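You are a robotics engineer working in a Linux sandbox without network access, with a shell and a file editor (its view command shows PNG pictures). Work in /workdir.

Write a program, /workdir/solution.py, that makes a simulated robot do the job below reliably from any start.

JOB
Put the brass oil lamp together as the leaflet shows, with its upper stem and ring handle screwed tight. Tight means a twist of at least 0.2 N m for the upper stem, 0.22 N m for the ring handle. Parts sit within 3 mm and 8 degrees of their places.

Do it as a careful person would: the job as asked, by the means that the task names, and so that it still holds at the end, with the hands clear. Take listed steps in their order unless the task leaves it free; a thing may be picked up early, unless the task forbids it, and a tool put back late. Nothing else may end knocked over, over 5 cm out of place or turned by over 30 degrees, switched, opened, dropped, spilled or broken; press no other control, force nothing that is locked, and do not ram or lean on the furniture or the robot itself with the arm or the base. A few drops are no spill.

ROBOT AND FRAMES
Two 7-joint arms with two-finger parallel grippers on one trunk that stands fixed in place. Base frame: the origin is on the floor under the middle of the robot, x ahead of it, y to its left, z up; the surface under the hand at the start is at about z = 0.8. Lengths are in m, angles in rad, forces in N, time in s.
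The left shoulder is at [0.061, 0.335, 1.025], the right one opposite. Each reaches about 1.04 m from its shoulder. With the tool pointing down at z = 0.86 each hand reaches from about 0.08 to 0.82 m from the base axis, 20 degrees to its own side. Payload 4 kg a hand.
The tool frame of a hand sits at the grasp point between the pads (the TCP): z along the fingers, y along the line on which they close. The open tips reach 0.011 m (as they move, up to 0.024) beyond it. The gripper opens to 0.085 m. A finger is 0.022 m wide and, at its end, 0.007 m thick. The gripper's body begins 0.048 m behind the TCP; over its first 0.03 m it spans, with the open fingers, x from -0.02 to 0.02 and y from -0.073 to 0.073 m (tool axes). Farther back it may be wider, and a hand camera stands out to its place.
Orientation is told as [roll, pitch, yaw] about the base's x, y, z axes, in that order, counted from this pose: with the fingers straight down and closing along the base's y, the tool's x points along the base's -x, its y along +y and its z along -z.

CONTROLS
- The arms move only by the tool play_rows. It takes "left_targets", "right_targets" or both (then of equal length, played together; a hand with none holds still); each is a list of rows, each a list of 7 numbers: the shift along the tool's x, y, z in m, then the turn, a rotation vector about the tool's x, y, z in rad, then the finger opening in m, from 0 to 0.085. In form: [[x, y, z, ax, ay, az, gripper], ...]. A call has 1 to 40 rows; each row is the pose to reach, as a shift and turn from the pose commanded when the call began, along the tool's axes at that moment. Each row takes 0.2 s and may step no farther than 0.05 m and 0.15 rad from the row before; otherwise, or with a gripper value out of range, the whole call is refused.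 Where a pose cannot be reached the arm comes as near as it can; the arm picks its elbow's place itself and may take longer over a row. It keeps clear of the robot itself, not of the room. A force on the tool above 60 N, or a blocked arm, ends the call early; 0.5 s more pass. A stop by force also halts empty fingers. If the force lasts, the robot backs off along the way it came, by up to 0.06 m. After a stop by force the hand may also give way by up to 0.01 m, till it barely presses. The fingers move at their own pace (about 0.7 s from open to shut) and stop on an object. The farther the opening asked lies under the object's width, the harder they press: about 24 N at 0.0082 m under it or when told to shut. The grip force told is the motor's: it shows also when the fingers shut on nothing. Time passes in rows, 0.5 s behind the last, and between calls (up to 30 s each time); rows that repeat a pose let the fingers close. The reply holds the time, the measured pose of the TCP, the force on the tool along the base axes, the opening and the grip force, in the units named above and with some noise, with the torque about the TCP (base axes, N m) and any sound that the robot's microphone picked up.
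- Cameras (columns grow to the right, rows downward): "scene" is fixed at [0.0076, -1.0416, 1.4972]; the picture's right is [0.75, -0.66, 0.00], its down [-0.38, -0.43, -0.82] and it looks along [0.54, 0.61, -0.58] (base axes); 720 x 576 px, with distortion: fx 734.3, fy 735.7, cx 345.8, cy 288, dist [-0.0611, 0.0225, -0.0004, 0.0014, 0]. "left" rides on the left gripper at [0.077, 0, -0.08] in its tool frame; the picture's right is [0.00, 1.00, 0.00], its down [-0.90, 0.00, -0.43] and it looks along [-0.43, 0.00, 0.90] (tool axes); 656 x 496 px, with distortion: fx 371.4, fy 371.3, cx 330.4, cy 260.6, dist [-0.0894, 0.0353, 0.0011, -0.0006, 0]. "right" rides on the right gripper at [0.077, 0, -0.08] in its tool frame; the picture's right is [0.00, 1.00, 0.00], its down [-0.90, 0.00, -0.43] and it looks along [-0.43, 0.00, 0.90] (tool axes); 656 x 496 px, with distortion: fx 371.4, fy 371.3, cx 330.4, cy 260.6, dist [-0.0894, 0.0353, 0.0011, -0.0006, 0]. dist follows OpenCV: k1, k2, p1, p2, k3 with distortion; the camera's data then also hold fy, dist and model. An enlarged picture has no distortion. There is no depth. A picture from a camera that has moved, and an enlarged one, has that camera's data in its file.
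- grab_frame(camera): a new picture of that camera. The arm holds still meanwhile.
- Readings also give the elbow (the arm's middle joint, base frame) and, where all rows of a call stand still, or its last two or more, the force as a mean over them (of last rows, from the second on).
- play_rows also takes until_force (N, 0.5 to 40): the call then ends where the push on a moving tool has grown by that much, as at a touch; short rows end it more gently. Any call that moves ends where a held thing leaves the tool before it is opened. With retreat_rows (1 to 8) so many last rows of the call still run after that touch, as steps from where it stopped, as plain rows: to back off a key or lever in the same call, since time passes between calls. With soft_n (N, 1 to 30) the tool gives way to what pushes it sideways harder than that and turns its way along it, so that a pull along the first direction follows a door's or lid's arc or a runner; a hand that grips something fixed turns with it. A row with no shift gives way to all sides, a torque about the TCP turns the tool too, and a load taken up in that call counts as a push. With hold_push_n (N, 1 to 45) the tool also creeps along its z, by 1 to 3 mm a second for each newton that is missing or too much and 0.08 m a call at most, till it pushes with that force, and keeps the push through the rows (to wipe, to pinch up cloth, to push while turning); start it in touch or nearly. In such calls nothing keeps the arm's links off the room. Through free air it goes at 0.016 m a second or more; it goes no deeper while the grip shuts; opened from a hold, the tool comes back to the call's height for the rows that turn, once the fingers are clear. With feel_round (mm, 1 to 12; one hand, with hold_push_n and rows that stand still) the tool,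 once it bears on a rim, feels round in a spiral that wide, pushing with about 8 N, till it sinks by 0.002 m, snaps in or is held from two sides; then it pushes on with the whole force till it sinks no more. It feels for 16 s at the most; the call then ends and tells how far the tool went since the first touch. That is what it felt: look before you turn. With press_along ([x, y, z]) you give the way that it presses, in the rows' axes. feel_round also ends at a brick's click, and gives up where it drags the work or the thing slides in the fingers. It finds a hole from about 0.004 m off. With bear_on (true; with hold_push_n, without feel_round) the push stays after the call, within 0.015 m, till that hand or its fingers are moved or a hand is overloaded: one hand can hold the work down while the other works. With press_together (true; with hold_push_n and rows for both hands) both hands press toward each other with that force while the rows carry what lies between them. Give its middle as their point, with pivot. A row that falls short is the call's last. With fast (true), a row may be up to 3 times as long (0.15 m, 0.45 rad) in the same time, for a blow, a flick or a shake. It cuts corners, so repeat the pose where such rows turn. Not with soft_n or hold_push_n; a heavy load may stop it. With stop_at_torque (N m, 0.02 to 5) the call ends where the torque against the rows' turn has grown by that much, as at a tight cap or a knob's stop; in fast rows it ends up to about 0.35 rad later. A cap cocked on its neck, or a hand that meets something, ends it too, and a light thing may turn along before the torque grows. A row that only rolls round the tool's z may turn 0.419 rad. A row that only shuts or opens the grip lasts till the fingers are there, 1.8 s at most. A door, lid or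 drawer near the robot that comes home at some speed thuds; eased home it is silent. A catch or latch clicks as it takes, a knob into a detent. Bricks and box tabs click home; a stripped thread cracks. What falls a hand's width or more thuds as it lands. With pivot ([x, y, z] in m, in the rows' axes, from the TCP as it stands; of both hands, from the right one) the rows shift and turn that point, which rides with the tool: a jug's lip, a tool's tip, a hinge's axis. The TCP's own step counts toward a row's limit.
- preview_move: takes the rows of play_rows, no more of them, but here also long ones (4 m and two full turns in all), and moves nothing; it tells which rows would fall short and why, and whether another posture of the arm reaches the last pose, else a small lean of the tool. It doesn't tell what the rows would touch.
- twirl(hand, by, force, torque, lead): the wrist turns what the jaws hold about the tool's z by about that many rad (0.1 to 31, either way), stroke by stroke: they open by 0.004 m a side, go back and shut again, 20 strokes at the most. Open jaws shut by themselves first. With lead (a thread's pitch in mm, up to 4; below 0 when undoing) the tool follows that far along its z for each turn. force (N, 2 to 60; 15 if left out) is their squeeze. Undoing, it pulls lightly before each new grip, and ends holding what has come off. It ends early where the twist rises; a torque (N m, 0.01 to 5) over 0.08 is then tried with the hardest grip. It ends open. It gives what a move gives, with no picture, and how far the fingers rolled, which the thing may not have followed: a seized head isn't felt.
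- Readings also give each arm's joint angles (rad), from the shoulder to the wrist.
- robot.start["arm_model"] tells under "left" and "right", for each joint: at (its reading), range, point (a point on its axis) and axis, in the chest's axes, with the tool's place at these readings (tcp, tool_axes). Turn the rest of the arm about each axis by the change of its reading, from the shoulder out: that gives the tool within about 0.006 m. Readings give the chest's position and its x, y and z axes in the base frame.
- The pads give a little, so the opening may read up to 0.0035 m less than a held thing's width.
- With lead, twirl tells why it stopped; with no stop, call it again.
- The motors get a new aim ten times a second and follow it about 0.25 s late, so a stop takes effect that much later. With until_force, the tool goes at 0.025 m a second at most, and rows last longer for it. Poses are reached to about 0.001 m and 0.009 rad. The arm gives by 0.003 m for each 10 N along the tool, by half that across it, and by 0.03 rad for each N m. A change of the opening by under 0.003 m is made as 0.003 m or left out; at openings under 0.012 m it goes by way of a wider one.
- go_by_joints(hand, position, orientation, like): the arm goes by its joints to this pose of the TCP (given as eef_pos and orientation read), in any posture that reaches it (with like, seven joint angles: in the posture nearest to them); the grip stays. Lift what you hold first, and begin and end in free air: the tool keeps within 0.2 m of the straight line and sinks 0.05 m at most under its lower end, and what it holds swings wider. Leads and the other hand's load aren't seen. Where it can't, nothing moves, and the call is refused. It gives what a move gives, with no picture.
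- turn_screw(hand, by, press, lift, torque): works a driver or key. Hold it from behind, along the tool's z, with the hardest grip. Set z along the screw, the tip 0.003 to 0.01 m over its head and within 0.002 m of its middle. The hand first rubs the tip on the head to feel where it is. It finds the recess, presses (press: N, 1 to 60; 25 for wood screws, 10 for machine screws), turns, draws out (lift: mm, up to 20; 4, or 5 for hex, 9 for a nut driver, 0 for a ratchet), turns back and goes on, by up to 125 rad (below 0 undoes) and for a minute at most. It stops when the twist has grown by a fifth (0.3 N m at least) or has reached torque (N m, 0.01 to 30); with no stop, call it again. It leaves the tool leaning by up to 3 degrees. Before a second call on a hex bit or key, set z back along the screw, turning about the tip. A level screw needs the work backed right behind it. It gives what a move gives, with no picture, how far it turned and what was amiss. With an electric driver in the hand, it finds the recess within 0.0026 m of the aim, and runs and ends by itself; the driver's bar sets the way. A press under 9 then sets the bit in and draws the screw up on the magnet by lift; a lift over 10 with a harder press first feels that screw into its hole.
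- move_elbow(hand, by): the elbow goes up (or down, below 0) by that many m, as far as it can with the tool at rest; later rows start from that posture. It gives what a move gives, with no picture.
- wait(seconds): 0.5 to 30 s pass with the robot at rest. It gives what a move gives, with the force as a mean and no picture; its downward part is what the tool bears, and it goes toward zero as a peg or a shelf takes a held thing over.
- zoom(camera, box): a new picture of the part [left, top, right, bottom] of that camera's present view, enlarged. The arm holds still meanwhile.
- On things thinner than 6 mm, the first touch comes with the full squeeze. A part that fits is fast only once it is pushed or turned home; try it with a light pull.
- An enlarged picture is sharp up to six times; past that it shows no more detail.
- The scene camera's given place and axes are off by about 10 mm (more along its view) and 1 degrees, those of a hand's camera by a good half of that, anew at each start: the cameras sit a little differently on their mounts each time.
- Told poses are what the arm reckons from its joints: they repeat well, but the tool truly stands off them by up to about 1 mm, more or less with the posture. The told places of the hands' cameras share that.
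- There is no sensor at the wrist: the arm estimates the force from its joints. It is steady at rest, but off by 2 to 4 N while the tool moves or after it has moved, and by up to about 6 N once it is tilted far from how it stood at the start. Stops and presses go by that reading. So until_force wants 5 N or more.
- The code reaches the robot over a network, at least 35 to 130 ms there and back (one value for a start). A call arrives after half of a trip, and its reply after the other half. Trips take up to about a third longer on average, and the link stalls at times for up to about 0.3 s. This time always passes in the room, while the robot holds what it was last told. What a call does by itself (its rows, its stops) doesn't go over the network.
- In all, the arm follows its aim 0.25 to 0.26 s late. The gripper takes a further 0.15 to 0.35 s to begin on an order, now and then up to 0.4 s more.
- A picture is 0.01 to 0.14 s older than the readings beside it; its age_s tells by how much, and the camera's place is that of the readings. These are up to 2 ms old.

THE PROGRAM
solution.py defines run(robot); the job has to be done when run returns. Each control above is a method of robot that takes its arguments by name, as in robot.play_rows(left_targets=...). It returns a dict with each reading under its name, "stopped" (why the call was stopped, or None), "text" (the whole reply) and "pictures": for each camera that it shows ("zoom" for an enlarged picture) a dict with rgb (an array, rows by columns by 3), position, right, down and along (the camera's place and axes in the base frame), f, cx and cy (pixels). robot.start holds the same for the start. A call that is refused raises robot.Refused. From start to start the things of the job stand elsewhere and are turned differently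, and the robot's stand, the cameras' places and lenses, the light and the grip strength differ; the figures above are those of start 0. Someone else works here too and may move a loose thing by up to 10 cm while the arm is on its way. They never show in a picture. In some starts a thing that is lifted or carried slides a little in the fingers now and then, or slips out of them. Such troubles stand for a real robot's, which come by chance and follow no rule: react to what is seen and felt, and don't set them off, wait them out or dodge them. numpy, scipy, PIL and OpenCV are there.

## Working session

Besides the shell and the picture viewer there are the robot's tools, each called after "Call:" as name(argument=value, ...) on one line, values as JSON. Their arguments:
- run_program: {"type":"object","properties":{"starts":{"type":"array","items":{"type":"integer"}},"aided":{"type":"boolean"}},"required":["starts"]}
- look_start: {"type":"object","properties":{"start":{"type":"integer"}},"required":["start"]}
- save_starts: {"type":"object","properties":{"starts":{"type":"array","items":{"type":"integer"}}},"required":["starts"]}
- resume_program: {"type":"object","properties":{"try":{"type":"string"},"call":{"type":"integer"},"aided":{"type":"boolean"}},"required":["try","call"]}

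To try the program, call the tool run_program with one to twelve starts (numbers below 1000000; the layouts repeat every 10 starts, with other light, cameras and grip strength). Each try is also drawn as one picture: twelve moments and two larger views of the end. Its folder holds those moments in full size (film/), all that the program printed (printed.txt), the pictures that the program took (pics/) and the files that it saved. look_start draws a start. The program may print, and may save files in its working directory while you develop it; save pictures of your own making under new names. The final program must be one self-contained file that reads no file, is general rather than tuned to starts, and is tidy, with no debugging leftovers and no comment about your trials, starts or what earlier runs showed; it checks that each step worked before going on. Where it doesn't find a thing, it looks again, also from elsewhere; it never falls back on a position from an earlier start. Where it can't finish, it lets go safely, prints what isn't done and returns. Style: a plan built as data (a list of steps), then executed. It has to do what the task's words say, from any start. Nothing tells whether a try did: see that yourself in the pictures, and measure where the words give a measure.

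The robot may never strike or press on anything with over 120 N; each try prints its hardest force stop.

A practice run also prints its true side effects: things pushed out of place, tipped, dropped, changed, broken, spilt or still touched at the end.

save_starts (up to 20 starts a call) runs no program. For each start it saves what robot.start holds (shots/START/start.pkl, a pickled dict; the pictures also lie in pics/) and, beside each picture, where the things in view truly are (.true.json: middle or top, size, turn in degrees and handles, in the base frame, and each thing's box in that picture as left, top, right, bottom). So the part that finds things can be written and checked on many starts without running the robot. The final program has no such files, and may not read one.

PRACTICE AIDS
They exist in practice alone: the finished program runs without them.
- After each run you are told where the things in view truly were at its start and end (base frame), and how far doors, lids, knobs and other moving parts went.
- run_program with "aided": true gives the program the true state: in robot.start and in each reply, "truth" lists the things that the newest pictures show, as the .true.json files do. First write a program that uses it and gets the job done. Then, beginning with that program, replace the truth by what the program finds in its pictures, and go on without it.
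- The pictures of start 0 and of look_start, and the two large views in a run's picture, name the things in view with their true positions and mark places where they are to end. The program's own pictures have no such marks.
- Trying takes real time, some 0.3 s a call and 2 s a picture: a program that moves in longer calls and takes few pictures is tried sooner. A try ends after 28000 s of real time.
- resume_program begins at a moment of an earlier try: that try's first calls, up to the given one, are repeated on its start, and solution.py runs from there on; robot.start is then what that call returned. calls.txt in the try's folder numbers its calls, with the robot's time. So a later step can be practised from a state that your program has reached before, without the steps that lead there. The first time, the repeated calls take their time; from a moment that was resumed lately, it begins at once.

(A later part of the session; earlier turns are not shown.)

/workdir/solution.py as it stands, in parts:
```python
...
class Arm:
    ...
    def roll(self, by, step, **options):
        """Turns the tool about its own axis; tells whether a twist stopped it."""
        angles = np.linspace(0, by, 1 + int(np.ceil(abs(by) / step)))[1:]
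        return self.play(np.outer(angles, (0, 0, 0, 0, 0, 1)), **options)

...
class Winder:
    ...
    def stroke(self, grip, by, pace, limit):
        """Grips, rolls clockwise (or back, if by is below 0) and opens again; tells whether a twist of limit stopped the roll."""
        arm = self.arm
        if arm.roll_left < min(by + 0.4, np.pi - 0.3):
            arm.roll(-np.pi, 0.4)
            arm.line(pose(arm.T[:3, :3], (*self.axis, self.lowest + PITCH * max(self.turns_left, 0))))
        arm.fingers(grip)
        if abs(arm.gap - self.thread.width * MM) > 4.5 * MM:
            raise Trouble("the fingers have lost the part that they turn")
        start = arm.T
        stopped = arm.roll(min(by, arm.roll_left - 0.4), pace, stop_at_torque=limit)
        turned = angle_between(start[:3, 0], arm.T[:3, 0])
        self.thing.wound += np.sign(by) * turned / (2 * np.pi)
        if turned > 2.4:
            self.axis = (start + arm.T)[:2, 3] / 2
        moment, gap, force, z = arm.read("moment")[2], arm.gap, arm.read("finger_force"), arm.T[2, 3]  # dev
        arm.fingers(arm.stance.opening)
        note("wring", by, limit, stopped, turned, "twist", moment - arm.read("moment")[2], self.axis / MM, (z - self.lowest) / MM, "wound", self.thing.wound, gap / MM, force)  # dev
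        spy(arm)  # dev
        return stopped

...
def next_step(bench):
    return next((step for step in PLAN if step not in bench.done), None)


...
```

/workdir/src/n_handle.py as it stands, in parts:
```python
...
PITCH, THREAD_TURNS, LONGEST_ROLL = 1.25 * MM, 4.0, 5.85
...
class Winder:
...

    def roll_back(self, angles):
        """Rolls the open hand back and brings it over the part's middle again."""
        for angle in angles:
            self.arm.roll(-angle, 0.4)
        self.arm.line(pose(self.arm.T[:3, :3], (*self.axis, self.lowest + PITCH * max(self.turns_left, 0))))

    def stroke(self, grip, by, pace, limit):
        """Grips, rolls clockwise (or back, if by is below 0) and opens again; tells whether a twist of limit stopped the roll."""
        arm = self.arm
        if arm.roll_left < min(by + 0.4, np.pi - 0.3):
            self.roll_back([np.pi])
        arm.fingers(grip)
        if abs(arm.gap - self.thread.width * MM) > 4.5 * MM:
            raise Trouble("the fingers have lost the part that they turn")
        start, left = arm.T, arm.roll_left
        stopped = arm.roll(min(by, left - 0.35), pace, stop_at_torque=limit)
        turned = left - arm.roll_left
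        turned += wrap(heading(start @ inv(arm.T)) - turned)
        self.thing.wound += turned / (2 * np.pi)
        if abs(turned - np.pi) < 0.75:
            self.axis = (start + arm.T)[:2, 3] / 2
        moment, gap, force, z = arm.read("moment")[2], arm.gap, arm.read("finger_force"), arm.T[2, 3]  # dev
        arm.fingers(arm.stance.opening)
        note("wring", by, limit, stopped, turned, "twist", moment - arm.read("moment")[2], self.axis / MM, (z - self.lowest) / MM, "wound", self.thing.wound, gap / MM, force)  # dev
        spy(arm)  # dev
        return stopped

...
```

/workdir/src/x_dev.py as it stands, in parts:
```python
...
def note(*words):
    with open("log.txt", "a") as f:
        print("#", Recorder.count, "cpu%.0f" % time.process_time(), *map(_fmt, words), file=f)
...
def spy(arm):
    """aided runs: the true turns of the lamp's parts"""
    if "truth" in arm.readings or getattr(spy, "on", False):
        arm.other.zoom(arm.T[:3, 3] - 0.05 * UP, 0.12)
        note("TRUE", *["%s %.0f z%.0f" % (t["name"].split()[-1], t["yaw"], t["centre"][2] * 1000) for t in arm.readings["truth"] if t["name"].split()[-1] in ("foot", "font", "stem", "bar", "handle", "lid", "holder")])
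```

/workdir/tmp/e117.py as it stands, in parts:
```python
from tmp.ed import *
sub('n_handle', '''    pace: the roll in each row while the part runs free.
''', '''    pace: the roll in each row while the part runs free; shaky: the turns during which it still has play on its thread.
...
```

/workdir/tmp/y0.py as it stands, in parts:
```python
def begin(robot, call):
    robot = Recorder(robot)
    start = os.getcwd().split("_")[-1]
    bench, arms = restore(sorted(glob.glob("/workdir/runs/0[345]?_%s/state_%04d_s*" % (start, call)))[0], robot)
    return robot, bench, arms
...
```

```bash
cd /workdir && cat src/g_arm.py src/h_bench.py src/l_moves.py; cat tmp/y0.py
```

```text
# ---------------------------------------------------------------- one arm of the robot

class Trouble(Exception):
    """A move or a check went wrong."""


class Slip(Trouble):
    """The held thing has left the fingers."""


class Refusal(Trouble):
    """The robot would not do as it was told, and has not moved."""


TOOL_DOWN = np.diag([-1.0, 1.0, -1.0])
LOST_HOLD = "left the tool"


def tool_pose(p, yaw, tilt):
    """The tool leaning toward the heading yaw by tilt, with its camera on the upper side."""
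    R = spin(np.add(yaw, np.pi))[..., :3, :3] @ TOOL_DOWN @ rot(np.multiply.outer(tilt, EY))
    return pose(R, p)


def between(A, B, step, turn=0.12):
    """Evenly spaced poses on the straight way from A to B, without A."""
    shift, twist = B[:3, 3] - A[:3, 3], rotvec(B[:3, :3] @ A[:3, :3].T)
    count = int(max(1, np.ceil(np.linalg.norm(shift) / step), np.ceil(np.linalg.norm(twist) / turn)))
    share = np.arange(1, count + 1)[:, None] / count
    return pose(rot(share * twist) @ A[:3, :3], A[:3, 3] + share * shift)


class Arm:
    def __init__(self, robot, hand, readings):
        self.robot, self.hand, self.readings = robot, hand, readings
        chest = pose(np.array(readings["chest axes"]).T, readings["chest position"])
        self.chain = Chain(readings["arm_model"][hand], chest, SIDE[hand])
        self.lens = {key: readings["pictures"][hand][key] for key in ("f", "cx", "cy", "dist")}
        self.mount, self.camera_slide, self.camera_offset, self.offset = np.eye(4), np.eye(4), np.zeros(3), np.zeros(3)
        self.grip, self.gain = WIDE_OPEN, np.ones(3, np.float32)
        self.trail, self.shunned = [], []
        self.load = self.hold = self.origin = self.stance = self.other = self.rest = None

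    def read(self, name):
        return np.array(self.readings[f"{self.hand}_{name}"])

    @property
    def told(self):
        return pose(Rotation.from_euler("xyz", self.read("orientation")).as_matrix() @ TOOL_DOWN, self.read("eef_pos"))

    @property
    def T(self):
        return shifted(self.told, self.offset)

    @property
    def q(self):
        return self.read("joint angles")

    @property
    def gap(self):
        return float(self.read("finger_gap"))

    @property
    def body(self):
        return finger_shape(round(self.gap / MM), None), self.T

    @property
    def roll_left(self):
        """How far the last joint can still roll the tool clockwise."""
        return self.chain.limit[6, 1] - self.q[6] * np.sign(self.chain.axes[6] @ self.chain.home[:3, 2])

    def call(self, control, **arguments):
        """Uses a control, and checks that nothing has stopped it but what was asked to."""
        try:
            reply = getattr(self.robot, control)(**arguments)
        except self.robot.Refused as refusal:
            raise Refusal(f"{control} was refused: {refusal}") from None
        self.readings.update({key: value for key, value in reply.items() if key != "pictures"})
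        stopped, thing = reply.get("stopped") or "", self.load
        if thing:
            thing.T = self.T @ self.hold
            if LOST_HOLD in stopped or (self.gap < 2 * MM and thing.kind is not SHADE):
                self.load, thing.lost = None, True
                raise Slip(f"the {thing.kind.name} slipped out of the fingers")
        if stopped and LOST_HOLD not in stopped and not {"until_force", "stop_at_torque", "feel_round"} & set(arguments):
            raise Trouble(f"the {self.hand} arm was stopped: {stopped}")
        return reply

    def play(self, steps, **options):
        """Plays rows of shifts and turns; tells whether a touch or a twist ended them."""
        rows = np.c_[steps, np.full(len(steps), self.grip)].tolist()
        stopped = self.call("play_rows", **{f"{self.hand}_targets": rows}, **options)["stopped"]
        return bool(stopped) and LOST_HOLD not in stopped

    def rows(self, tools, **options):
        """Takes the tool through these poses; tells whether a touch stopped it."""
        for first in range(0, len(tools), 40):
            D = inv(tools[first - 1] if first else self.T) @ tools[first:first + 40]
            if self.play(np.c_[D[:, :3, 3], rotvec(D[:, :3, :3])], **options):
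                return True
        if np.linalg.norm((tools[-1] - self.T)[:3, 3]) > 12 * MM:
            raise Trouble(f"the {self.hand} arm fell short")
        return False

    def line(self, goal, step=0.02, **options):
        return self.rows(between(self.T, goal, step), **options)

    def roll(self, by, step, **options):
        """Turns the tool about its own axis; tells whether a twist stopped it."""
        angles = np.linspace(0, by, 1 + int(np.ceil(abs(by) / step)))[1:]
        return self.play(np.outer(angles, (0, 0, 0, 0, 0, 1)), **options)

    def fingers(self, opening):
        opening = float(np.clip(opening, 0, WIDE_OPEN))
        if opening != self.grip:
            self.grip = opening
            self.play(np.zeros((1, 6)))
            if self.readings["stopped"]:
                self.play(np.zeros((1, 6)))

    def swing_to(self, q):
        """Goes by the joints to this posture."""
        T = self.chain.forward(q[None])[0][0]
        angles = Rotation.from_matrix(T[:3, :3] @ TOOL_DOWN).as_euler("xyz")
        self.call("go_by_joints", hand=self.hand, position=T[:3, 3].tolist(), orientation=angles.tolist(), like=q.tolist())

    def correct(self, view):
        view.T = shifted(view.told @ self.camera_slide @ self.mount, self.camera_offset + self.offset)
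        view.tool, view.gain = shifted(view.told_tool, self.offset), self.gain
        return view

    def frame(self):
        picture = self.call("grab_frame", camera=self.hand)["pictures"][self.hand]
        return self.correct(View(picture, self.hand, self.gap, self.told))

    def zoom(self, centre, radius):
        """An enlarged picture of the ball about centre."""
        lens, size = self.lens, np.array([656, 496])
        x = apply(inv(self.T @ CAMERA @ self.mount), centre)
        uv = x[:2] / max(x[2], 0.03)
        spread = min(uv @ uv, 1.5)
        uv = uv * (1 + lens["dist"][0] * spread + lens["dist"][1] * spread ** 2) * lens["f"] + (lens["cx"], lens["cy"])
        half = np.clip(lens["f"] * radius / max(x[2], 0.03), 41, 248) * size / size[1]
        uv = np.clip(uv, half, size - half)
        box = np.r_[uv - half, uv + half].round().astype(int).tolist()
        picture = self.call("zoom", camera=self.hand, box=box)["pictures"]["zoom"]
        return self.correct(View(picture, self.hand, self.gap, self.told))


# ---------------------------------------------------------------- what stands on the table, and ways round it

MAT_THICKNESS = 14 * MM
SHADE_BLOCK = Shape(prism(oblong(8, 13.5), 0, 13))
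FIELD_ORIGIN, FIELD_SIZE = np.array([0.36, -0.64]), np.array([0.70, 1.28])


class Bench:
    """The table with its mats, the lamp's parts and everything else that is in the way."""

    def __init__(self):
        self.table, self.edge = 0.8, (0.0, 0.0)
        self.mats, self.blocks, self.things, self.unseated = [], [], [], []
        self.clutter, self.spot, self.done, self.tried = np.empty((0, 3)), None, {}, []

    def part(self, kind):
        return next(thing for thing in self.things if thing.kind is kind)

    @property
    def loose(self):
        return [thing for thing in self.things if thing not in self.done.values()]

    @property
    def missing(self):
        """The sorts of part whose place is not known, once for each piece."""
        return [kind for kind in KINDS for _ in range(kind.count - sum(thing.kind is kind for thing in self.things))]

    def add(self, thing):
        """Notes a part, and the block that holds it if it is a standing shade."""
        self.things.append(thing)
        T = pose(spin(heading(thing.T))[:3, :3], (*thing.T[:2, 3], self.table + MAT_THICKNESS))
        known = any(np.linalg.norm((block - T)[:2, 3]) < 0.01 for _, block in self.blocks)
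        if thing.kind is SHADE and thing.T[2, 2] > 0.95 and not known:
            self.blocks.append((SHADE_BLOCK, T))

    def move(self, part, T):
        """Notes where a part stands; those that it bears go with it."""
        for thing in self.things:
            if thing.host is part:
                self.move(thing, T @ inv(part.T) @ thing.T)
        part.T = T

    def slide_lamp(self, by):
        foot = self.part(FOOT)
        self.move(foot, shifted(foot.T, by * (1, 1, 0)))

    def with_clutter(self, clutter):
        bench = copy.copy(self)
        bench.clutter = clutter
        return bench

    def trimmed(self, point, trim):
        """This bench with the clutter, whose outline errs on the large side, set back from a point by trim."""
        return self.with_clutter(self.clutter + trim * unit((self.clutter - point) * (1, 1, 0)))

    def drop_lost(self):
        """Strikes off the parts that have gone astray and the steps done with them; tells whether there were any.

        Those from the lamp may still hang near their seats, so these places are kept in mind till they are found.
        """
        lost = [thing for thing in self.things if thing.lost]
        self.things = [thing for thing in self.things if not thing.lost]
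        self.done = {step: thing for step, thing in self.done.items() if thing not in lost}
        self.unseated = [thing for thing in (*self.unseated, *lost) if thing.host and thing.kind in self.missing]
        return bool(lost)

    def ground(self, points, border=3 * MM):
        """The height of the table or mat under these points."""
        unseen = (np.abs(points[..., 1]) > FIELD_SIZE[1] / 2) | (points[..., 0] > FIELD_ORIGIN[0] + FIELD_SIZE[0] - 0.05)
        height = self.table + np.where(points[..., 0] > np.polyval(self.edge, points[..., 1]) - 0.02, 0.33 * unseen, -0.15)
        for shape, T in self.mats:
            over = (np.abs(apply(inv(T), points)[..., :2]) < shape.high[:2] + border).all(-1)
            height[over] = self.table + MAT_THICKNESS
        return height

    def bodies(self, without=()):
        return self.mats + self.blocks + [thing.body for thing in self.things if thing not in without]

    def cloud(self, without=(), cell=3 * MM):
        bodies = self.bodies(without)[len(self.mats):]
        y = np.arange(-0.6, 0.6, 0.01)
        edges = [np.c_[np.polyval(self.edge, y) - 0.01, y, self.table + 0 * y]]
        edges += [apply(T, shape.edge_at[shape.edge_at[:, 2] > 0.013][::2]) for shape, T in self.mats]
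        return np.concatenate([self.clutter, *edges] + [apply(T, shape.cloud(cell)) for shape, T in bodies])

    def above_ground(self, tools, points):
        """For each tool pose, how high the lowest of these points of the tool stands."""
        at = points @ np.swapaxes(tools[:, :3, :3], 1, 2) + tools[:, None, :3, 3]
        return (at[..., 2] - self.ground(at)).min(1)


class Space:
    """The free space round one arm, as the bench stands now."""
    MARGIN = 22 * MM

    def __init__(self, bench, arm):
        self.bench, self.arm = bench, arm
        unseated = [apply(thing.T, thing.kind.shape.cloud(6 * MM)) for thing in bench.unseated if thing.kind in bench.missing]
        self.points = np.concatenate([bench.cloud([arm.load], 6 * MM), self.of_arm(arm.other, arm.other.q), *unseated])
        self.tree = cKDTree(self.points)
        self.load = apply(arm.hold, arm.load.kind.shape.cloud(8 * MM)) if arm.load else np.empty((0, 3))
        self.gap = max(arm.gap, arm.grip)
        self.headroom = max((kind.height for kind in bench.missing), default=0.0)

    @staticmethod
    def of_arm(arm, q, spare=0.0):
        """Points round an arm and its hand, with room to spare."""
        shell = unit([d for d in itertools.product((-1, 0, 1), repeat=3) if any(d)])
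        links = arm.chain.spine(q[None])[0][:, None] + (0.075 + spare) * shell
        hand = apply(arm.chain.forward(q[None])[0][0], hand_corners(WIDE_OPEN))[::3, None] + (0.035 + spare) * shell[::2]
        return thin_out(np.concatenate([links.reshape(-1, 3), hand.reshape(-1, 3)]), 0.015)

    def distance(self, points, most):
        return np.minimum(self.tree.query(points, distance_upper_bound=most)[0], most).min(-1, initial=most)

    def rooms(self, q):
        """How far hand, load and arm stay from the things and from the ground, in rows with a column for each posture."""
        tools, spine = self.arm.chain.forward(q)[0], self.arm.chain.spine(q)
        load = self.load @ np.swapaxes(tools[:, :3, :3], 1, 2) + tools[:, None, :3, 3]
        return np.array([hand_room(tools, self.gap, self.points), self.distance(load, 0.03),
                         self.bench.above_ground(tools, np.r_[hand_corners(self.gap), self.load]) - self.headroom,
                         self.distance(spine, 0.1) - 0.06, (spine[..., 2] - self.bench.ground(spine)).min(1) - 0.06])

    def room(self, q):
        return self.rooms(q).min(0)

    def raised(self, q):
        """Postures with the tool drawn back or lifted from where it is at q, and drawn in as far as the reach asks."""
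        chain = self.arm.chain
        T = chain.forward(q[None])[0][0]
        inward = unit((apply(chain.chest, chain.shoulder) - T[:3, 3]) * (1, 1, 0))
        rises = self.bench.table + np.array([0.12, 0.2, 0.3, 0.4]) - T[2, 3]
        for shift in [-0.06 * T[:3, 2], 0.04 * UP, *np.outer(rises[rises > 0.05], UP)]:
            for back in (0.0, 0.04, 0.09, 0.16):
                path = chain.follow(q, between(T, shifted(T, shift + back * inward), 0.06))
                if path is not None and np.isfinite(chain.strain(path[-1])):
                    yield path[-1]
                    break

    def scattered(self, start, goal, count=6000):
        """Postures strewn ever wider round the straight way from start to goal, clear of the trunk and over the table."""
        chain, chance = self.arm.chain, np.random.default_rng(len(self.arm.trail))
        q = start + (goal - start) * chance.random((count, 1)) + chance.normal(0, np.linspace(0.3, 0.8, count)[:, None], (count, 7))
        tools, _, joints = chain.forward(q)
        within = (np.abs(tools[:, :3, 3] - (0.6, 0.25 * chain.side, self.bench.table + 0.35)) < (0.28, 0.35, 0.25)).all(1)
        return q[np.isfinite(chain.strain(q)) & within & (joints[:, 5, 0] > 0.25) & (joints[:, 3, 1] * chain.side > 0.2)][:400]

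    def route(self, start, goal):
        """Postures from start to goal between which the joints may go evenly, or None."""
        chain = self.arm.chain
        ends = chain.forward(np.array([start, goal]))[0][:, :3, 3]
        rooms = self.rooms(np.array([start, goal]))[:, None]
        at_ends = np.minimum(rooms, np.maximum(rooms.min(0), 8 * MM)) - 3 * MM
        widening = 0.1 + 0.3 * ramp(at_ends, 0, -20 * MM)

        def advance(a, b):
            """The last posture with room round it on the way from a to b; near the ends less room will do."""
            q = np.linspace(a, b, 3 + int(np.abs(b - a) @ (30, 30, 25, 25, 14, 14, 5)))
            away = np.linalg.norm(chain.forward(q)[0][:, None, :3, 3] - ends, axis=-1)
            needed = np.minimum((at_ends + widening * away).min(2), self.MARGIN)
            for first in range(1, len(q), 12):
                tight = (self.rooms(q[first:first + 12]) < needed[:, first:first + 12]).any(0)
                if tight.any():
                    return q[max(first + tight.argmax() - 2, 0)]
            return b

        def grow(tree, target):
            way = min(tree, key=lambda way: effort(way[-1], target))
            tree.append([*way, advance(way[-1], target)])
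            return tree[-1]

        def shortened(way):
            far = next(k for k in range(len(way) - 1, 0, -1) if k == 1 or advance(way[0], way[k]) is way[k])
            return [way[0], *(shortened(way[far:]) if far < len(way) - 1 else way[-1:])]

        if advance(start, goal) is goal:
            return [start, goal]
        trees = [[[end]] + [[end, q] for q in self.raised(end) if advance(end, q) is q] for end in (start, goal)]
        for out, home in sorted(itertools.product(*trees), key=lambda pair: way_length(pair[0] + pair[1][::-1]))[1:]:
            if advance(out[-1], home[-1]) is home[-1]:
                return out + home[::-1]
        for target in (*self.raised((start + goal) / 2), *self.arm.trail[:-7:-1], *self.scattered(start, goal)):
            for side in (0, 1):
                grown = grow(trees[side], target)
                met = grow(trees[1 - side], grown[-1])
                if met[-1] is grown[-1]:
                    return shortened((grown + met[-2::-1])[::1 - 2 * side])
        return None


def way_length(postures):
    return sum(effort(a, b) + 0.3 for a, b in zip(postures, postures[1:]))


def effort(a, b):
    """A measure of the way between postures."""
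    return np.linalg.norm((b - a) * (1, 1, 1, 1, 0.7, 0.7, 0.5), axis=-1)


def go_evenly(arm, goal):
    """Takes the arm towards a posture with all joints moving evenly; tells whether it has kept to that way."""
    start = arm.q
    arm.trail.append(start)
    pieces = int(np.ceil(np.abs(goal - start) @ (1, 1, 1, 1, 0.6, 0.6, 0.2) / 2.5))
    for q in np.linspace(start, goal, pieces + 1)[1:]:
        hop(arm, q)
        if effort(arm.q, q) > 0.4:
            note("strayed", arm.q - q)  # dev
            return False
    return True


def hop(arm, q):
    """Goes to a posture by rows if they lead there as well, else by the joints."""
    tools = arm.chain.forward(np.linspace(arm.q, q, 3 + int(10 * np.abs(q - arm.q).sum())))[0]
    tools = shifted(tools, arm.T[:3, 3] - tools[0, :3, 3])
    by_rows = arm.chain.follow(arm.q, tools[1::3]) if np.abs(q - arm.q).max() < 0.9 else None
    if by_rows is None or np.abs(by_rows[-1] - q).max() > 0.2:
        with contextlib.suppress(Refusal):
            return arm.swing_to(q)
    arm.rows(spaced(tools))


def spaced(tools, step=0.03, turn=0.11):
    """Poses along a path, as far apart as a row may go."""
    D = inv(tools[:-1]) @ tools[1:]
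    length = np.maximum(np.linalg.norm(D[:, :3, 3], axis=1) / step, np.linalg.norm(rotvec(D[:, :3, :3]), axis=1) / turn)
    total = np.r_[0, np.cumsum(length + 1e-6)]
    at = np.linspace(0, total[-1], int(total[-1]) + 2)[1:]
    return pose(Slerp(total, Rotation.from_matrix(tools[:, :3, :3]))(at).as_matrix(),
                np.stack([np.interp(at, total, tools[:, k, 3]) for k in range(3)], 1))


# ---------------------------------------------------------------- getting about and choosing where to look from

OUTLOOKS = tool_pose((0, 0, 0), *np.reshape(np.meshgrid(np.arange(16) * np.pi / 8,
                                                       np.array([-50, -30, -10, 15, 35, 55, 75]) * DEG), (2, -1)))
CLEAR_OF_FINGERS = unit((0, -0.2, 1))


def find_way(space, q):
    """Takes an arm round everything to a posture's tool pose, by a new way whenever it strays; tells whether there was one."""
    arm, goal = space.arm, space.arm.chain.forward(q[None])[0][0]
    for _ in range(4):
        route = space.route(arm.q, q)
        if route is None:
            break
        if all(go_evenly(arm, node) for node in route[1:]) or len(between(arm.T, goal, 0.015)) == 1:
            return True
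    return False


def travel(bench, arm, q):
    """Takes an arm to a posture; one that it fails to get to is shunned from then on."""
    try:
        if not find_way(Space(bench, arm), q):
            raise Trouble("there is no free way for the arm")
    except Trouble as trouble:
        arm.shunned += [] if isinstance(trouble, Slip) else [q]
        raise


def make_way(bench, arm):
    if effort(arm.q, arm.rest) > 0.25:
        travel(bench, arm, arm.rest)


def posture_for(arm, tool):
    """An easy posture near the present one that reaches a pose, or None."""
    (q,), (costs,) = arm.chain.postures(tool[None])
    best = np.argmin(costs + 0.15 * effort(q, arm.q))
    path = arm.chain.follow(q[best], [tool]) if np.isfinite(costs[best]) else None
    return None if path is None else path[-1]


def vantages(bench, arm, centre, radius, distances, worth, without=(), haste=0.35):
    """Free postures in which an arm's camera sees the ball about centre, the best first.

    worth gives a cost for each direction from there to the camera.
    """
    cameras = OUTLOOKS @ CAMERA
    towards, points = -cameras[:, :3, :3] @ CLEAR_OF_FINGERS, bench.cloud([*without, arm.load], 6 * MM) - centre
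    along = points @ towards.T
    in_the_way = (along > radius) & (along < max(distances)) & ((points ** 2).sum(1)[:, None] - along ** 2 < (0.8 * radius) ** 2)
    cost = worth(towards) + 3 * np.minimum(in_the_way.sum(0) * (3 * MM / radius) ** 2, 1)
    tools = np.concatenate([shifted(OUTLOOKS, centre + distance * towards - cameras[:, :3, 3]) for distance in distances])
    q, strain = arm.chain.postures(tools)
    cost = np.concatenate([cost + 0.3 * n for n in range(len(distances))])
    cost += 12 * np.maximum((centre[1] - tools[:, 1, 3]) * SIDE[arm.hand], 0)
    total = strain + haste * effort(q, arm.q) + cost[:, None]
    space = Space(bench, arm)
    for k in np.argsort(total.min(1))[:min(40, np.isfinite(total.min(1)).sum())]:
        path = arm.chain.follow(q[k, total[k].argmin()], tools[k:k + 1])
        if path is not None and space.room(path)[0] > Space.MARGIN:
            yield path[0]


def look_from(bench, arm, postures):
    """Goes to the first of these postures to which there is a free way; tells whether there was one."""
    space = Space(bench, arm)
    return any(find_way(space, q) for q in itertools.islice(postures, 5))


def choose_rest(bench, arm, spot):
    """Has an arm wait from now on at its own side, where its camera watches the lamp at this spot."""
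    wanted = unit((-0.3, SIDE[arm.hand], 0.55))
    places = vantages(bench, arm, spot + 0.18 * UP, 0.03, (0.38, 0.42), lambda towards: 4 * angle_between(towards, wanted),
                      [bench.part(FOOT)], haste=0.0)
    arm.rest = next(places, arm.rest)
def begin(robot, call):
    robot = Recorder(robot)
    start = os.getcwd().split("_")[-1]
    bench, arms = restore(sorted(glob.glob("/workdir/runs/0[345]?_%s/state_%04d_s*" % (start, call)))[0], robot)
    return robot, bench, arms
def above(bench, arms, height):
    """the arm that best comes straight down on the lamp; it goes there with shut fingers"""
    best = None
    for arm in arms.values():
        tools = tool_pose(bench.part(FOOT).T[:3, 3] + height * UP, np.arange(12) * np.pi / 6, 0)
        q, c = arm.chain.postures(tools)
        c = c + 0.1 * effort(q, arm.q)
        k = np.unravel_index(c.argmin(), c.shape)
        if not best or c[k] < best[0]: best = (c[k], arm, arm.chain.follow(q[k], tools[k[0]][None])[-1], tools[k[0]])
    _, arm, q, T = best
    make_way(bench, arm.other)
    travel(bench, arm, q)
    arm.line(T)
    return arm
LAST = {}
def watch(bench, eye, tag, radius=0.085):
    v = keep(eye.zoom(bench.part(FOOT).T[:3, 3] + 0.125 * UP, radius), "watch")
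    T = [t for t in eye.readings["truth"] if t["name"].split()[-1] in ("foot", "baluster", "pan", "bead", "font", "lid", "stem", "holder") and np.hypot(*(np.array(t["centre"][:2]) - bench.part(FOOT).T[:2, 3])) < 0.1]
    s = " ".join("%s %.0f%s z%.0f" % (t["name"].split()[-1][:3], t["yaw"], "/%d" % t["tilt"] if t["tilt"] else "", t["centre"][2] * 1000) for t in T)
    if s != LAST.get(0): note("TRUE", tag, s)
    LAST[0] = s
    return sum(t["name"] == "wick holder" and abs(t["centre"][2] - 0.946) < 0.006 for t in T)
def round_stem(bench, arms):
    step = next_step(bench)
    thing, thread = bench.part(step.kind), step.thread
    arm, stance = winding_stance(bench, arms, thing, thread)
    reach_round(bench, arm, thing, stance, [arm, arm.other], 2 * MM)
    return arm, thing, thread, step
def kicked(bench, eye, tag):
    eye.zoom(bench.part(FOOT).T[:3, 3] + 0.125 * UP, 0.085)
    T = [t for t in eye.readings["truth"] if t["name"].split()[-1] in ("font", "lid", "holder")]
    now, was = np.array([t["yaw"] for t in T]), LAST.get(1)
    LAST[1] = now
    if was is None or len(was) != len(now) or np.abs(wrap((now - was) * DEG)).max() > 4 * DEG:
        note("KICK" if was is not None else "FIRST", tag, now, [round(t["centre"][2] * 1000) for t in T])
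        return was is not None
def closings(bench, arm, tag, n, shut, wide, roll=0.0):
    for k in range(n):
        arm.fingers(shut)
        if kicked(bench, arm.other, "%s shut%d" % (tag, k)): return True
        arm.fingers(wide)
        if roll: arm.roll(roll * (-1) ** (k // 4), 0.3)
        if kicked(bench, arm.other, "%s open%d" % (tag, k)): return True
    note("TRUE calm", tag)
```

```bash
cd /workdir && cat src/j_find.py src/m_look.py
```

```text
# ---------------------------------------------------------------- where wide pictures show brass

PLAN_CELL = 2.5 * MM
LARGE = (PAN, FOOT, FONT, BAR)


@dataclass(eq=False)
class Site:
    """A place that deserves a close look, with the sorts of part that may lie there."""
    centre: np.ndarray
    radius: float
    kinds: list
    views: list = field(default_factory=list)
    verdict: tuple = (None, None, 0.0)


def brass_plan(bench, views):
    """For each cell of the table's plan, how well the views agree that brass stands over it, and at what height."""
    heights = bench.table + np.arange(6, 50, 2.5) * MM
    total = np.zeros((len(heights), *field_points(PLAN_CELL).shape), np.uint16)
    for view in views:
        covered = np.zeros(view.size[::-1], np.uint8)
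        for thing in bench.things:
            silhouette(view, *thing.body, covered)
        for layer, z in zip(total, heights):
            layer += onto_field(view, view.brass * (1 - covered[..., None]), z, PLAN_CELL)
    brass = total[..., 0] / np.maximum(total[..., 1], np.float32(640))
    brass *= heights[:, None, None] > bench.ground(np.dstack([field_points(PLAN_CELL), brass[0]])) + 4 * MM
    return brass.max(0), np.tensordot(heights, brass ** 6, 1) / (brass ** 6 + 1e-9).sum(0)


def footprint(points, shape):
    """Marks the cells of a plan under points that are given from its corner."""
    mask = np.zeros(shape, np.uint8)
    mask[tuple(np.clip((points[:, :2] / PLAN_CELL).round().astype(int), 0, np.array(shape) - 1).T)] = 1
    return cv2.morphologyEx(mask, cv2.MORPH_CLOSE, np.ones((3, 3)))


def find_sites(bench, views, wanted):
    """Places where the wanted sorts of part may lie, the likeliest first."""
    plan, height = brass_plan(bench, views)
    spots, sites = np.dstack([field_points(PLAN_CELL), height]), []

    def claim(points):
        plan[cv2.dilate(footprint(points - (*FIELD_ORIGIN, 0), plan.shape), np.ones((5, 5))) > 0] = 0.3

    for thing in bench.things:
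        claim(apply(thing.T, thing.kind.shape.cloud(2 * MM)))
    for kind in (kind for kind in LARGE if kind in wanted):
        matches = []
        for turn in spin(np.arange(0, 2 * np.pi / kind.turns, 4 * DEG) if kind.turns else np.zeros(1)):
            inside = footprint(apply(turn, kind.shape.cloud(2 * MM)) + 32 * PLAN_CELL, (65, 65))
            beside = cv2.dilate(inside, np.ones((7, 7))) - cv2.dilate(inside, np.ones((3, 3)))
            score = cv2.filter2D(plan, -1, inside / inside.sum() - beside / beside.sum())
            matches.append((score.max(), spots[np.unravel_index(score.argmax(), plan.shape)], turn))
        score, centre, turn = max(matches, key=lambda match: match[0])
        if score > 0.15:
            claim(apply(turn, kind.shape.cloud(2 * MM)) + centre)
            sites.append(Site(np.r_[centre[:2], bench.ground(centre[None])[0] + kind.height / 2], kind.shape.radius + 0.012, [kind]))
    small, peaks = list(dict.fromkeys(kind for kind in wanted if kind not in LARGE)), []
    smooth = cv2.GaussianBlur(plan, (0, 0), 0.8) * (np.abs(bench.ground(spots) - bench.table) < 0.05)
    while small and smooth.max() > 0.55:
        top = np.unravel_index(smooth.argmax(), plan.shape)
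        labels = ndimage.label(smooth > smooth[top] - 0.15)[0]
        blob = (labels == labels[top]) & (np.linalg.norm((spots - spots[top])[..., :2], axis=2) < 0.075)
        if ndimage.distance_transform_edt(blob).max() * PLAN_CELL < 0.033:
            centre = spots[blob].mean(0)
            near_mat = np.mean([bench.ground(centre[None], border)[0] > bench.table for border in (0.03, 0.06, 0.1, 0.15)])
            peaks.append((smooth[top] + 0.3 * near_mat, Site(centre, 0.05, small)))
        labels = ndimage.label(smooth > 0.5)[0]
        smooth[cv2.dilate(blob.astype(np.uint8), np.ones((5, 5))) > 0] = 0
        smooth[(labels == labels[top]) & (cv2.dilate(blob.astype(np.uint8), np.ones((13, 13))) > 0)] = 0
    return sites + [site for _, site in sorted(peaks, key=lambda peak: -peak[0])]


@functools.cache
def resting(kind):
    """The rotations in which a sort of part stays put on a level top, the upright one first."""
    centre = kind.shape.cloud(2.5 * MM).mean(0)
    planes = ConvexHull(kind.shape.vertices - centre).equations
    under = -planes[:, :3] * planes[:, 3:]
    steady = planes[(under @ planes[:, :3].T + planes[:, 3]).max(1) < 0.05 * MM]
    for nudge in rot(np.r_[np.eye(3), -np.eye(3)] * 8 * DEG):
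        met = (steady[:, :3] @ nudge @ planes[:, :3].T / -planes[:, 3]).argmax(1)
        steady = steady[angle_between(planes[met, :3], steady[:, :3]) < 35 * DEG]
    downs = [-UP]
    for down in steady[np.argsort(-steady[:, 3]), :3]:
        alike = spin(np.arange(0, 1, 1 / (kind.turns or 72)) * 2 * np.pi)[:, :3, :3] @ down
        alike = np.r_[alike, alike * (1, 1, -1)] if kind.flips else alike
        if kind is not FOOT and angle_between(alike[:, None], downs).min() > 20 * DEG:
            downs.append(down if kind.turns else np.array([0, -np.hypot(*down[:2]), down[2]]))
    return [swing(down, -UP) for down in downs]


# ---------------------------------------------------------------- telling which part lies at a site, and how

LOOSE, LEVEL = (4 * MM,) * 3 + (0.2,) * 3, (4 * MM,) * 3 + (0.004, 0.004, 0.2)


class Outlines:
    """The brass in a site's pictures on a coarse grid, for trying silhouettes against."""
    HALF, SHIFT = 80, 40

    def __init__(self, bench, site):
        self.site, self.cell = site, site.radius / 50
        self.steps = np.mgrid[-24:25:1.5, -24:25:1.5, -18:25:1.5].reshape(3, -1).T * self.cell
        self.maps, size = [], 2 * self.HALF
        known = [apply(T, shape.cloud(1.5 * MM)) for shape, T in bench.bodies()[len(bench.mats):]
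                 if np.linalg.norm(apply(T, shape.middle) - site.centre) < shape.radius + 3 * site.radius]
        for view in site.views:
            uv, depth = view.project(site.centre)
            scale = depth / view.K[0, 0] / self.cell
            crop = cv2.warpAffine(cv2.blur(view.brass, (max(1, round(1 / scale)),) * 2),
                                  np.c_[np.eye(2) * scale, self.HALF - uv * scale], (size, size)) / np.float32(255)

            def cells(points, view=view, uv=uv, scale=scale):
                return ((view.project(points)[0] - uv) * scale).round().astype(int)

            evidence = 2 * crop[..., 0] - crop[..., 1]
            for points in known:
                evidence *= 1 - self.splat(cells(points) + self.HALF, (size, size))
            moved = np.clip(cells(site.centre + self.steps) + self.SHIFT, 0, 2 * self.SHIFT)
            self.maps.append((cells, np.pad(evidence, size), moved @ (1, 2 * self.SHIFT + 1)))

    @staticmethod
    def splat(cells, size):
        mask = np.zeros((size[1] + 4, size[0] + 4), np.float32)
        mask[tuple((cells[((cells >= 0) & (cells < size)).all(1)] + 2).T[::-1])] = 1
        return cv2.morphologyEx(mask, cv2.MORPH_CLOSE, np.ones((3, 3)))[2:-2, 2:-2]

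    def match(self, kind, R, middle):
        """Where a part so turned covers most brass and least else: that area, its share of the silhouette and the pose."""
        cloud = kind.shape.cloud(1.5 * MM if kind not in LARGE else 2 * MM)
        points = (cloud[(cloud[:, 2] >= kind.brass[0] * MM) & (cloud[:, 2] <= kind.brass[1] * MM)] - kind.shape.middle) @ R.T + middle
        total, area = 0, 0
        for cells, evidence, moved in self.maps:
            at = cells(points) - cells(middle)
            low, size = at.min(0), np.ptp(at, axis=0) + 1
            mask, (x, y) = self.splat(at - low, size), low + 3 * self.HALF - self.SHIFT
            window = evidence[y:y + size[1] + 2 * self.SHIFT, x:x + size[0] + 2 * self.SHIFT]
            total, area = total + cv2.matchTemplate(window, mask, cv2.TM_CCORR).ravel()[moved], area + mask.sum()
        best = total.argmax()
        return Match(kind, total[best], total[best] / area, R, self.site.centre + self.steps[best])

    def climb(self, match):
        """Turns a match while that makes it better."""
        axes = np.eye(3)[:3 if match.kind.turns else 2]
        for angle in np.array([20, 20, 10, 10, 5]) * DEG * min(1, 0.04 / match.kind.shape.radius):
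            tried = [self.match(match.kind, match.R @ turn, match.middle) for turn in rot(np.r_[axes, -axes] * angle)]
            match = max([match, *tried], key=lambda match: match.area)
        return match


@dataclass
class Match:
    kind: Kind
    area: float
    share: float
    R: np.ndarray
    middle: np.ndarray


def attitudes(kind, R):
    """Rotations that stand for all the ways in which a part may rest so."""
    on_end = abs(R[2, 2]) > 0.999
    period = 2 * np.pi / kind.turns if on_end and kind.turns else 2 * np.pi
    count = 1 if on_end and not kind.turns else int(np.ceil(period / np.clip(8 * MM / kind.shape.radius, 6 * DEG, 30 * DEG)))
    return spin(np.arange(count) * period / count)[:, :3, :3] @ R


def settled(bench, kind, T, views, slack, without=()):
    """A guess at a part's pose, fitted to its close pictures."""
    guess = Guess(kind.shape, T, slack)
    fit([guess], views, bench.bodies(without), np.multiply((3, 2, 1.2, 0.7, 0.5), 2 if kind in LARGE else 1), 0.7 * MM)
    return guess


def recognise(bench, site):
    """The missing part that best explains a site's pictures and how well they bear it out, or (None, 0)."""
    kinds = [kind for kind in site.kinds if kind in bench.missing]
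    if len(site.views) < 2 or not kinds:
        return None, 0.0
    outlines, level, free = Outlines(bench, site), [], []
    for kind, R in ((kind, R) for kind in kinds for R in resting(kind)):
        tried = sorted((outlines.match(kind, R, site.centre) for R in attitudes(kind, R)), key=lambda match: -match.area)
        level += tried[:1] + [match for match in tried if angle_between(match.R[:, 2], tried[0].R[:, 2]) > 120 * DEG][:1]
    most = max(100, *(match.area for match in level))
    for match in sorted((outlines.climb(match) for match in level if match.area > 0.55 * most), key=lambda match: -match.area):
        if not any(other.kind is match.kind and angle_between(other.R[:, 2], match.R[:, 2]) < 12 * DEG for other in free):
            free.append(match)
    free = [match for match in free if match.area > 0.7 * free[0].area][:8]
    rated = []
    for match in free + [match for match in level if match.area > 0.5 * most and any(match.kind is other.kind for other in free)]:
        on_end = abs(match.R[2, 2]) > 0.9999
        guess = settled(bench, match.kind, pose(match.R, match.middle - match.R @ match.kind.shape.middle), site.views,
                        LEVEL if on_end else LOOSE)
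        evidence = (guess.borne.sum() - 0.3 * guess.shown.sum()) * (1 + 0.1 * on_end + 0.1 * (guess.T[2, 2] > 0.8))
        rated.append((evidence, guess.support, Thing(match.kind, guess.T)))
    for view in site.views:
        view.forget()
    note('rated', site.centre / MM, len(site.views), *[(t.kind.name, np.degrees(np.arccos(min(1, t.T[2, 2]))), e / MM, s) for e, s, t in sorted(rated, key=lambda r: -r[0])[:3]])  # dev
    _, support, thing = max(rated, key=lambda entry: entry[0], default=(0, 0.0, None))
    return thing, support


def verdict(bench, site):
    """What recognise makes of a site; it is asked again only where something has changed."""
    near = [thing for thing in bench.things if np.linalg.norm(thing.middle - site.centre) < thing.kind.shape.radius + 1.5 * site.radius]
    known, thing, _ = site.verdict
    if known != (len(site.views), near) or (thing and thing.kind not in bench.missing):
        site.verdict = (len(site.views), near), *recognise(bench, site)
    return site.verdict[1:]


def overlaps(bench, thing):
    """Whether a thing would lie in the place of a known one."""
    tree = cKDTree(apply(thing.T, thing.kind.shape.cloud(3 * MM)))
    others = [apply(other.T, other.kind.shape.cloud(3 * MM)) for other in bench.things if other is not thing]
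    return any((tree.query(points, distance_upper_bound=0.01)[0] < 2.5 * MM).sum() > 0.2 * min(tree.n, len(points)) for points in others)


def accept(bench, sites):
    """Notes the parts that the pictures of these sites bear out, the clearest first; gives the sites that are left."""
    for least in (0.62, 0.55, 0.5, 0.47):
        for site in list(sites):
            thing, support = verdict(bench, site)
            if support > least and not overlaps(bench, thing):
                bench.add(thing)
                sites = [other for other in sites if other is not site]
    return sites


# ---------------------------------------------------------------- the survey, and close looks at single parts

SURVEY = ((0.52, 0.42, 0, 35), (0.69, 0.40, -25, 30), (0.70, 0.22, 0, 30), (0.61, 0.03, -25, 27),
          (0.50, 0.02, 45, 35), (0.55, 0.20, 80, 15), (0.45, 0.20, 0, 55), (0.56, 0.30, -70, 20))
SURVEY_HEIGHT, PARKED = 0.33, (0.40, 0.45, 0.36)


def survey_poses(bench, arm):
    side = SIDE[arm.hand]
    return [tool_pose((x, y * side, bench.table + SURVEY_HEIGHT), yaw * side * DEG, tilt * DEG) for x, y, yaw, tilt in SURVEY]


def survey(bench, arms):
    """Pictures the table in pairs from many sides, sets the cameras by that and maps what stands there."""
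    for arm in arms.values():
        parked = tool_pose(np.multiply(PARKED, (1, SIDE[arm.hand], 1)) + bench.table * UP, 0, 25 * DEG)
        arm.line(shifted(arm.T, (parked - arm.T)[:3, 3] * (0, 0, 1)), 0.04)
        arm.rest = posture_for(arm, parked)
    firsts, seconds = [], []
    for arm in arms.values():
        make_way(bench, arm.other)
        for tool in survey_poses(bench, arm):
            q = posture_for(arm, tool)
            if q is not None:
                go_evenly(arm, q)
                firsts.append(arm.frame())
                arm.line(arm.T @ pose(p=0.04 * SIDE[arm.hand] * EY), 0.04)
                seconds.append(arm.frame())
                keep(firsts[-1], "survey"), keep(seconds[-1], "survey")  # dev
    bench.table = calibrate(arms, firsts, bench.table)
    for arm in arms.values():
        balance(arm, firsts, bench.table)
    clouds = [stereo_points(a, arms[b.hand].correct(b)) for a, b in zip(firsts, seconds)]
    bench.mats, bench.edge = find_mats(firsts, bench.table), find_edge(clouds, bench.table)
    relief = find_relief(firsts, clouds, bench.table)
    bench.clutter = clutter_points(bench, relief)
    take_stock(bench, arms, firsts, 4)
    bench.clutter = clutter_points(bench, relief)


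def search(bench, arms):
    """Pictures the table anew, strikes off what no longer lies where it did, and looks for all that is missing."""
    wide = []
    for arm in sorted(arms.values(), key=lambda arm: -effort(arm.q, arm.rest)):
        get_ready(bench, arm)
        for tool in survey_poses(bench, arm):
            postures = (posture_for(arm, shifted(tool, rise * UP)) for rise in (0.0, 0.05))
            if look_from(bench, arm, (q for q in postures if q is not None and Space(bench, arm).room(q[None])[0] > Space.MARGIN)):
                wide.append(arm.frame())
                keep(wide[-1], "wide")  # dev
    for thing in bench.loose:
        thing.lost = thing not in [arm.load for arm in arms.values()] and brassiness(thing, wide) < 0.45
        note("brassiness", thing.kind.name, brassiness(thing, wide))  # dev
    bench.drop_lost()
    take_stock(bench, arms, wide, 4, [site_of(thing) for thing in bench.unseated])


def site_of(thing):
    return Site(thing.middle, max(0.05, thing.kind.shape.radius + 0.012), [thing.kind])


def find_again(bench, arms, thing):
    """Looks afresh at a thing that may have rolled or toppled."""
    bench.things.remove(thing)
    take_stock(bench, arms, [], 2, [site_of(thing)])


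def brassiness(thing, views):
    """How much like brass these views show the place of a thing."""
    points = apply(thing.T, thing.kind.shape.cloud(3 * MM))
    samples = [view.brass[tuple(uv[view.inside(uv)].astype(int).T[::-1])] for view in views for uv in [view.project(points)[0]]]
    brass, shown = np.concatenate(samples).sum(0) + 255.0
    return brass / shown


def get_ready(bench, arm):
    """Clears the way and the sight for an arm that is to look about."""
    make_way(bench, arm.other)
    if not arm.load:
        arm.fingers(WIDE_OPEN)


def take_stock(bench, arms, wide, rounds, hints=()):
    """Has close looks where wide pictures hint at missing parts, and notes those that are there."""
    seen = []
    for _ in range(rounds):
        sites = [next((old for old in seen if np.linalg.norm(old.centre - site.centre) < 8 * MM and site.kinds[0] in old.kinds), site)
                 for site in find_sites(bench, wide, bench.missing)]
        sites = [site for site in (*hints, *sites) if site not in seen or (site.verdict[2] > 0.3 and len(site.views) < 6)]
        sites = sites[:len(bench.missing) + 1]
        note("sites", len(sites), [k.name for k in bench.missing])  # dev
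        examine(bench, arms, sites)
        seen = accept(bench, sites + [site for site in seen if site not in sites])
        if not bench.missing or not sites:
            break


def shows(bench, arm, point, radius):
    """Whether a hand's camera has the ball about a point in its picture, clear of the fingers and of tall things."""
    camera = arm.T @ CAMERA
    x = apply(inv(camera), point)
    fingers = apply(inv(CAMERA), finger_shape(round(arm.gap / MM)).cloud(4 * MM))
    tall = bench.clutter[np.linalg.norm(bench.clutter - point, axis=1) > 2 * radius + 0.03]
    in_the_way = cKDTree(np.linspace(point, camera[:3, 3], 40)).query(tall, distance_upper_bound=0.02)[0] < 0.6 * radius
    return ((np.abs(x[:2]) + radius < x[2] * np.array([0.85, 0.62])).all() and in_the_way.sum() < 6
            and angle_between(fingers, x).min() * x[2] > radius)


def examine(bench, arms, sites):
    """Takes close pictures of each site from sides that are new to it."""
    def novelty(site, towards):
        return np.min([angle_between(towards, view.eye - site.centre) for view in site.views] + [towards[..., 0] + 9], 0)

    middle = np.mean([T[1, 3] for _, T in bench.mats] or [0.0])
    wanted = {site: max(3, len(site.views) + 2) for site in sites}
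    for arm in sorted(arms.values(), key=lambda arm: -effort(arm.q, arm.rest)):
        own = [site for site in sites if (site.centre[1] > middle) == (arm.hand == "left")]
        while own := [site for site in own if len(site.views) < wanted[site]]:
            seed = min(own, key=lambda site: (len(site.views), np.linalg.norm(site.centre - np.mean([s.centre for s in own], 0))))
            had = len(seed.views)
            get_ready(bench, arm)
            look_from(bench, arm, vantages(
                bench, arm, seed.centre, 0.04, (0.33, 0.38, 0.28) if len(own) > 2 else (0.26, 0.32, 0.38),
                lambda towards: 2 * np.abs(towards[:, 2] - 0.72) + 4 * ramp(novelty(seed, towards), 65 * DEG, 15 * DEG)))
            for site in own:
                towards = unit((arm.T @ CAMERA)[:3, 3] - site.centre)
                if shows(bench, arm, site.centre, min(0.5 * site.radius, 0.04)) and novelty(site, towards) > 22 * DEG:
                    site.views.append(arm.zoom(site.centre, site.radius))
                    keep(site.views[-1], "site", centre=site.centre, radius=site.radius, kinds=[k.name for k in site.kinds])  # dev
            own = [site for site in own if site is not seed or len(site.views) > had]


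def zoom_on(arm, points, border=8 * MM):
    """An enlarged picture that holds these points."""
    centre = (points.min(0) + points.max(0)) / 2
    return arm.zoom(centre, 1.1 * np.linalg.norm(points - centre, axis=1).max() + border)


def grounded(bench, kind, R, middle):
    """The pose in which a part so turned rests on the table or mat with its middle over a point."""
    T = pose(R, middle - R @ kind.shape.middle)
    low = apply(T, kind.shape.vertices)
    return shifted(T, UP * (bench.ground(low, 0.0) - low[:, 2]).max())
```

```bash
cd /workdir && cat > tmp/e118.py <<'EOF'
from tmp.ed import *
sub('n_handle', '''    def roll_back(self, angles):
        """Rolls the open hand back and brings it over the part's middle again."""
        for angle in angles:
            self.arm.roll(-angle, 0.4)
''', '''    def roll_back(self, angle):
        """Rolls the open hand back and brings it over the part's middle again."""
        self.arm.roll(-angle, 0.4)
''')
sub('n_handle', 'self.roll_back([np.pi])', 'self.roll_back(np.pi)')
sub('n_handle', '''        arm = self.arm
        for _ in range(4):
            if self.thing.wound < self.thread.shaky:
                self.roll_back(LONGEST_ROLL - arm.roll_left for _ in range(2) if arm.roll_left < LONGEST_ROLL - 0.15)
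                note("left", arm.roll_left)  # dev
                self.stroke(0.0, LONGEST_ROLL, self.thread.pace, self.thread.most_twist)
''', '''        for _ in range(4):
            if self.thing.wound >= self.thread.shaky:
                break
            for _ in range(2):
                if self.arm.roll_left < LONGEST_ROLL - 0.15:
                    self.roll_back(LONGEST_ROLL - self.arm.roll_left)
            note("left", self.arm.roll_left)  # dev
            self.stroke(0.0, LONGEST_ROLL, self.thread.pace, self.thread.most_twist)
''')
EOF
python3 -m tmp.e118
cat > tmp/y20.py <<'EOF'
def run(robot):
    robot, bench, arms = begin(robot, 489)
    spy.on = True
    step = next_step(bench)
    note("STEP", step)
    try:
        step.action(bench, arms, step)
        note("DONE")
    except Trouble as t:
        note("SETBACK", t)
EOF
cat src/[a-w]_*.py src/x_dev.py tmp/y0.py tmp/y20.py > solution.py && python3 -m py_compile solution.py && echo ok
```

```text
ok
```

Call:
resume_program(try="036_start51", call=489, aided=true)

```text
start 51: the program ran to its end; ended at 1003 s after 97 calls; force stops 0; side effects: velon wick3 on the floor; picture: runs/065_start51/film.png
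truly, at the start (base frame, m): lamp foot middle [0.7, -0.01, 0.886], turned -90.0 degrees; baluster middle [0.585, 0.2, 0.833], turned -90.0 degrees; drip pan middle [0.68, 0.355, 0.821], turned -96.0 degrees; brass bead middle [0.562, 0.123, 0.823], turned -165.0 degrees; oil font middle [0.71, 0.16, 0.834], turned -45.0 degrees; wick holder middle [0.57, 0.32, 0.822], turned -90.0 degrees; wick holder middle [0.57, 0.27, 0.822], turned -90.0 degrees; wick holder middle [0.556, 0.382, 0.808], turned 177.0 degrees; wick holder middle [0.62, 0.27, 0.822], turned -90.0 degrees; font lid middle [0.605, -0.134, 0.824], turned 150.0 degrees; shade bar middle [0.666, -0.206, 0.822], turned -93.0 degrees; fluted collar middle [0.659, -0.337, 0.82], turned -157.0 degrees; lamp shade middle [0.752, -0.181, 0.85], turned -3.0 degrees; lamp shade middle [0.748, -0.256, 0.85], turned -3.0 degrees; upper stem middle [0.567, -0.24, 0.826], turned 90.0 degrees; ring handle middle [0.711, -0.264, 0.822], turned -39.0 degrees
truly, at the end (base frame, m): lamp foot middle [0.583, -0.035, 0.886], turned -76.0 degrees; baluster middle [0.583, -0.035, 0.847], turned -110.0 degrees; drip pan middle [0.583, -0.035, 0.874], turned 141.0 degrees; brass bead middle [0.583, -0.035, 0.891], turned -147.0 degrees; oil font middle [0.583, -0.035, 0.92], turned -27.0 degrees; wick holder middle [0.635, -0.061, 0.946], turned 84.0 degrees; wick holder middle [0.592, -0.062, 0.877], turned -27.0 degrees; wick holder middle [0.686, 0.07, 0.808], turned 174.0 degrees; wick holder middle [-0.355, 1.11, 0.008], turned 39.0 degrees; font lid middle [0.583, -0.035, 0.95], turned 122.0 degrees; shade bar middle [0.666, -0.206, 0.822], turned -93.0 degrees; fluted collar middle [0.659, -0.337, 0.82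], turned -157.0 degrees; lamp shade middle [0.752, -0.181, 0.85], turned -3.0 degrees; lamp shade middle [0.748, -0.256, 0.85], turned -3.0 degrees; upper stem middle [0.583, -0.035, 0.998], turned -117.0 degrees; ring handle middle [0.711, -0.264, 0.822], turned -39.0 degrees
```

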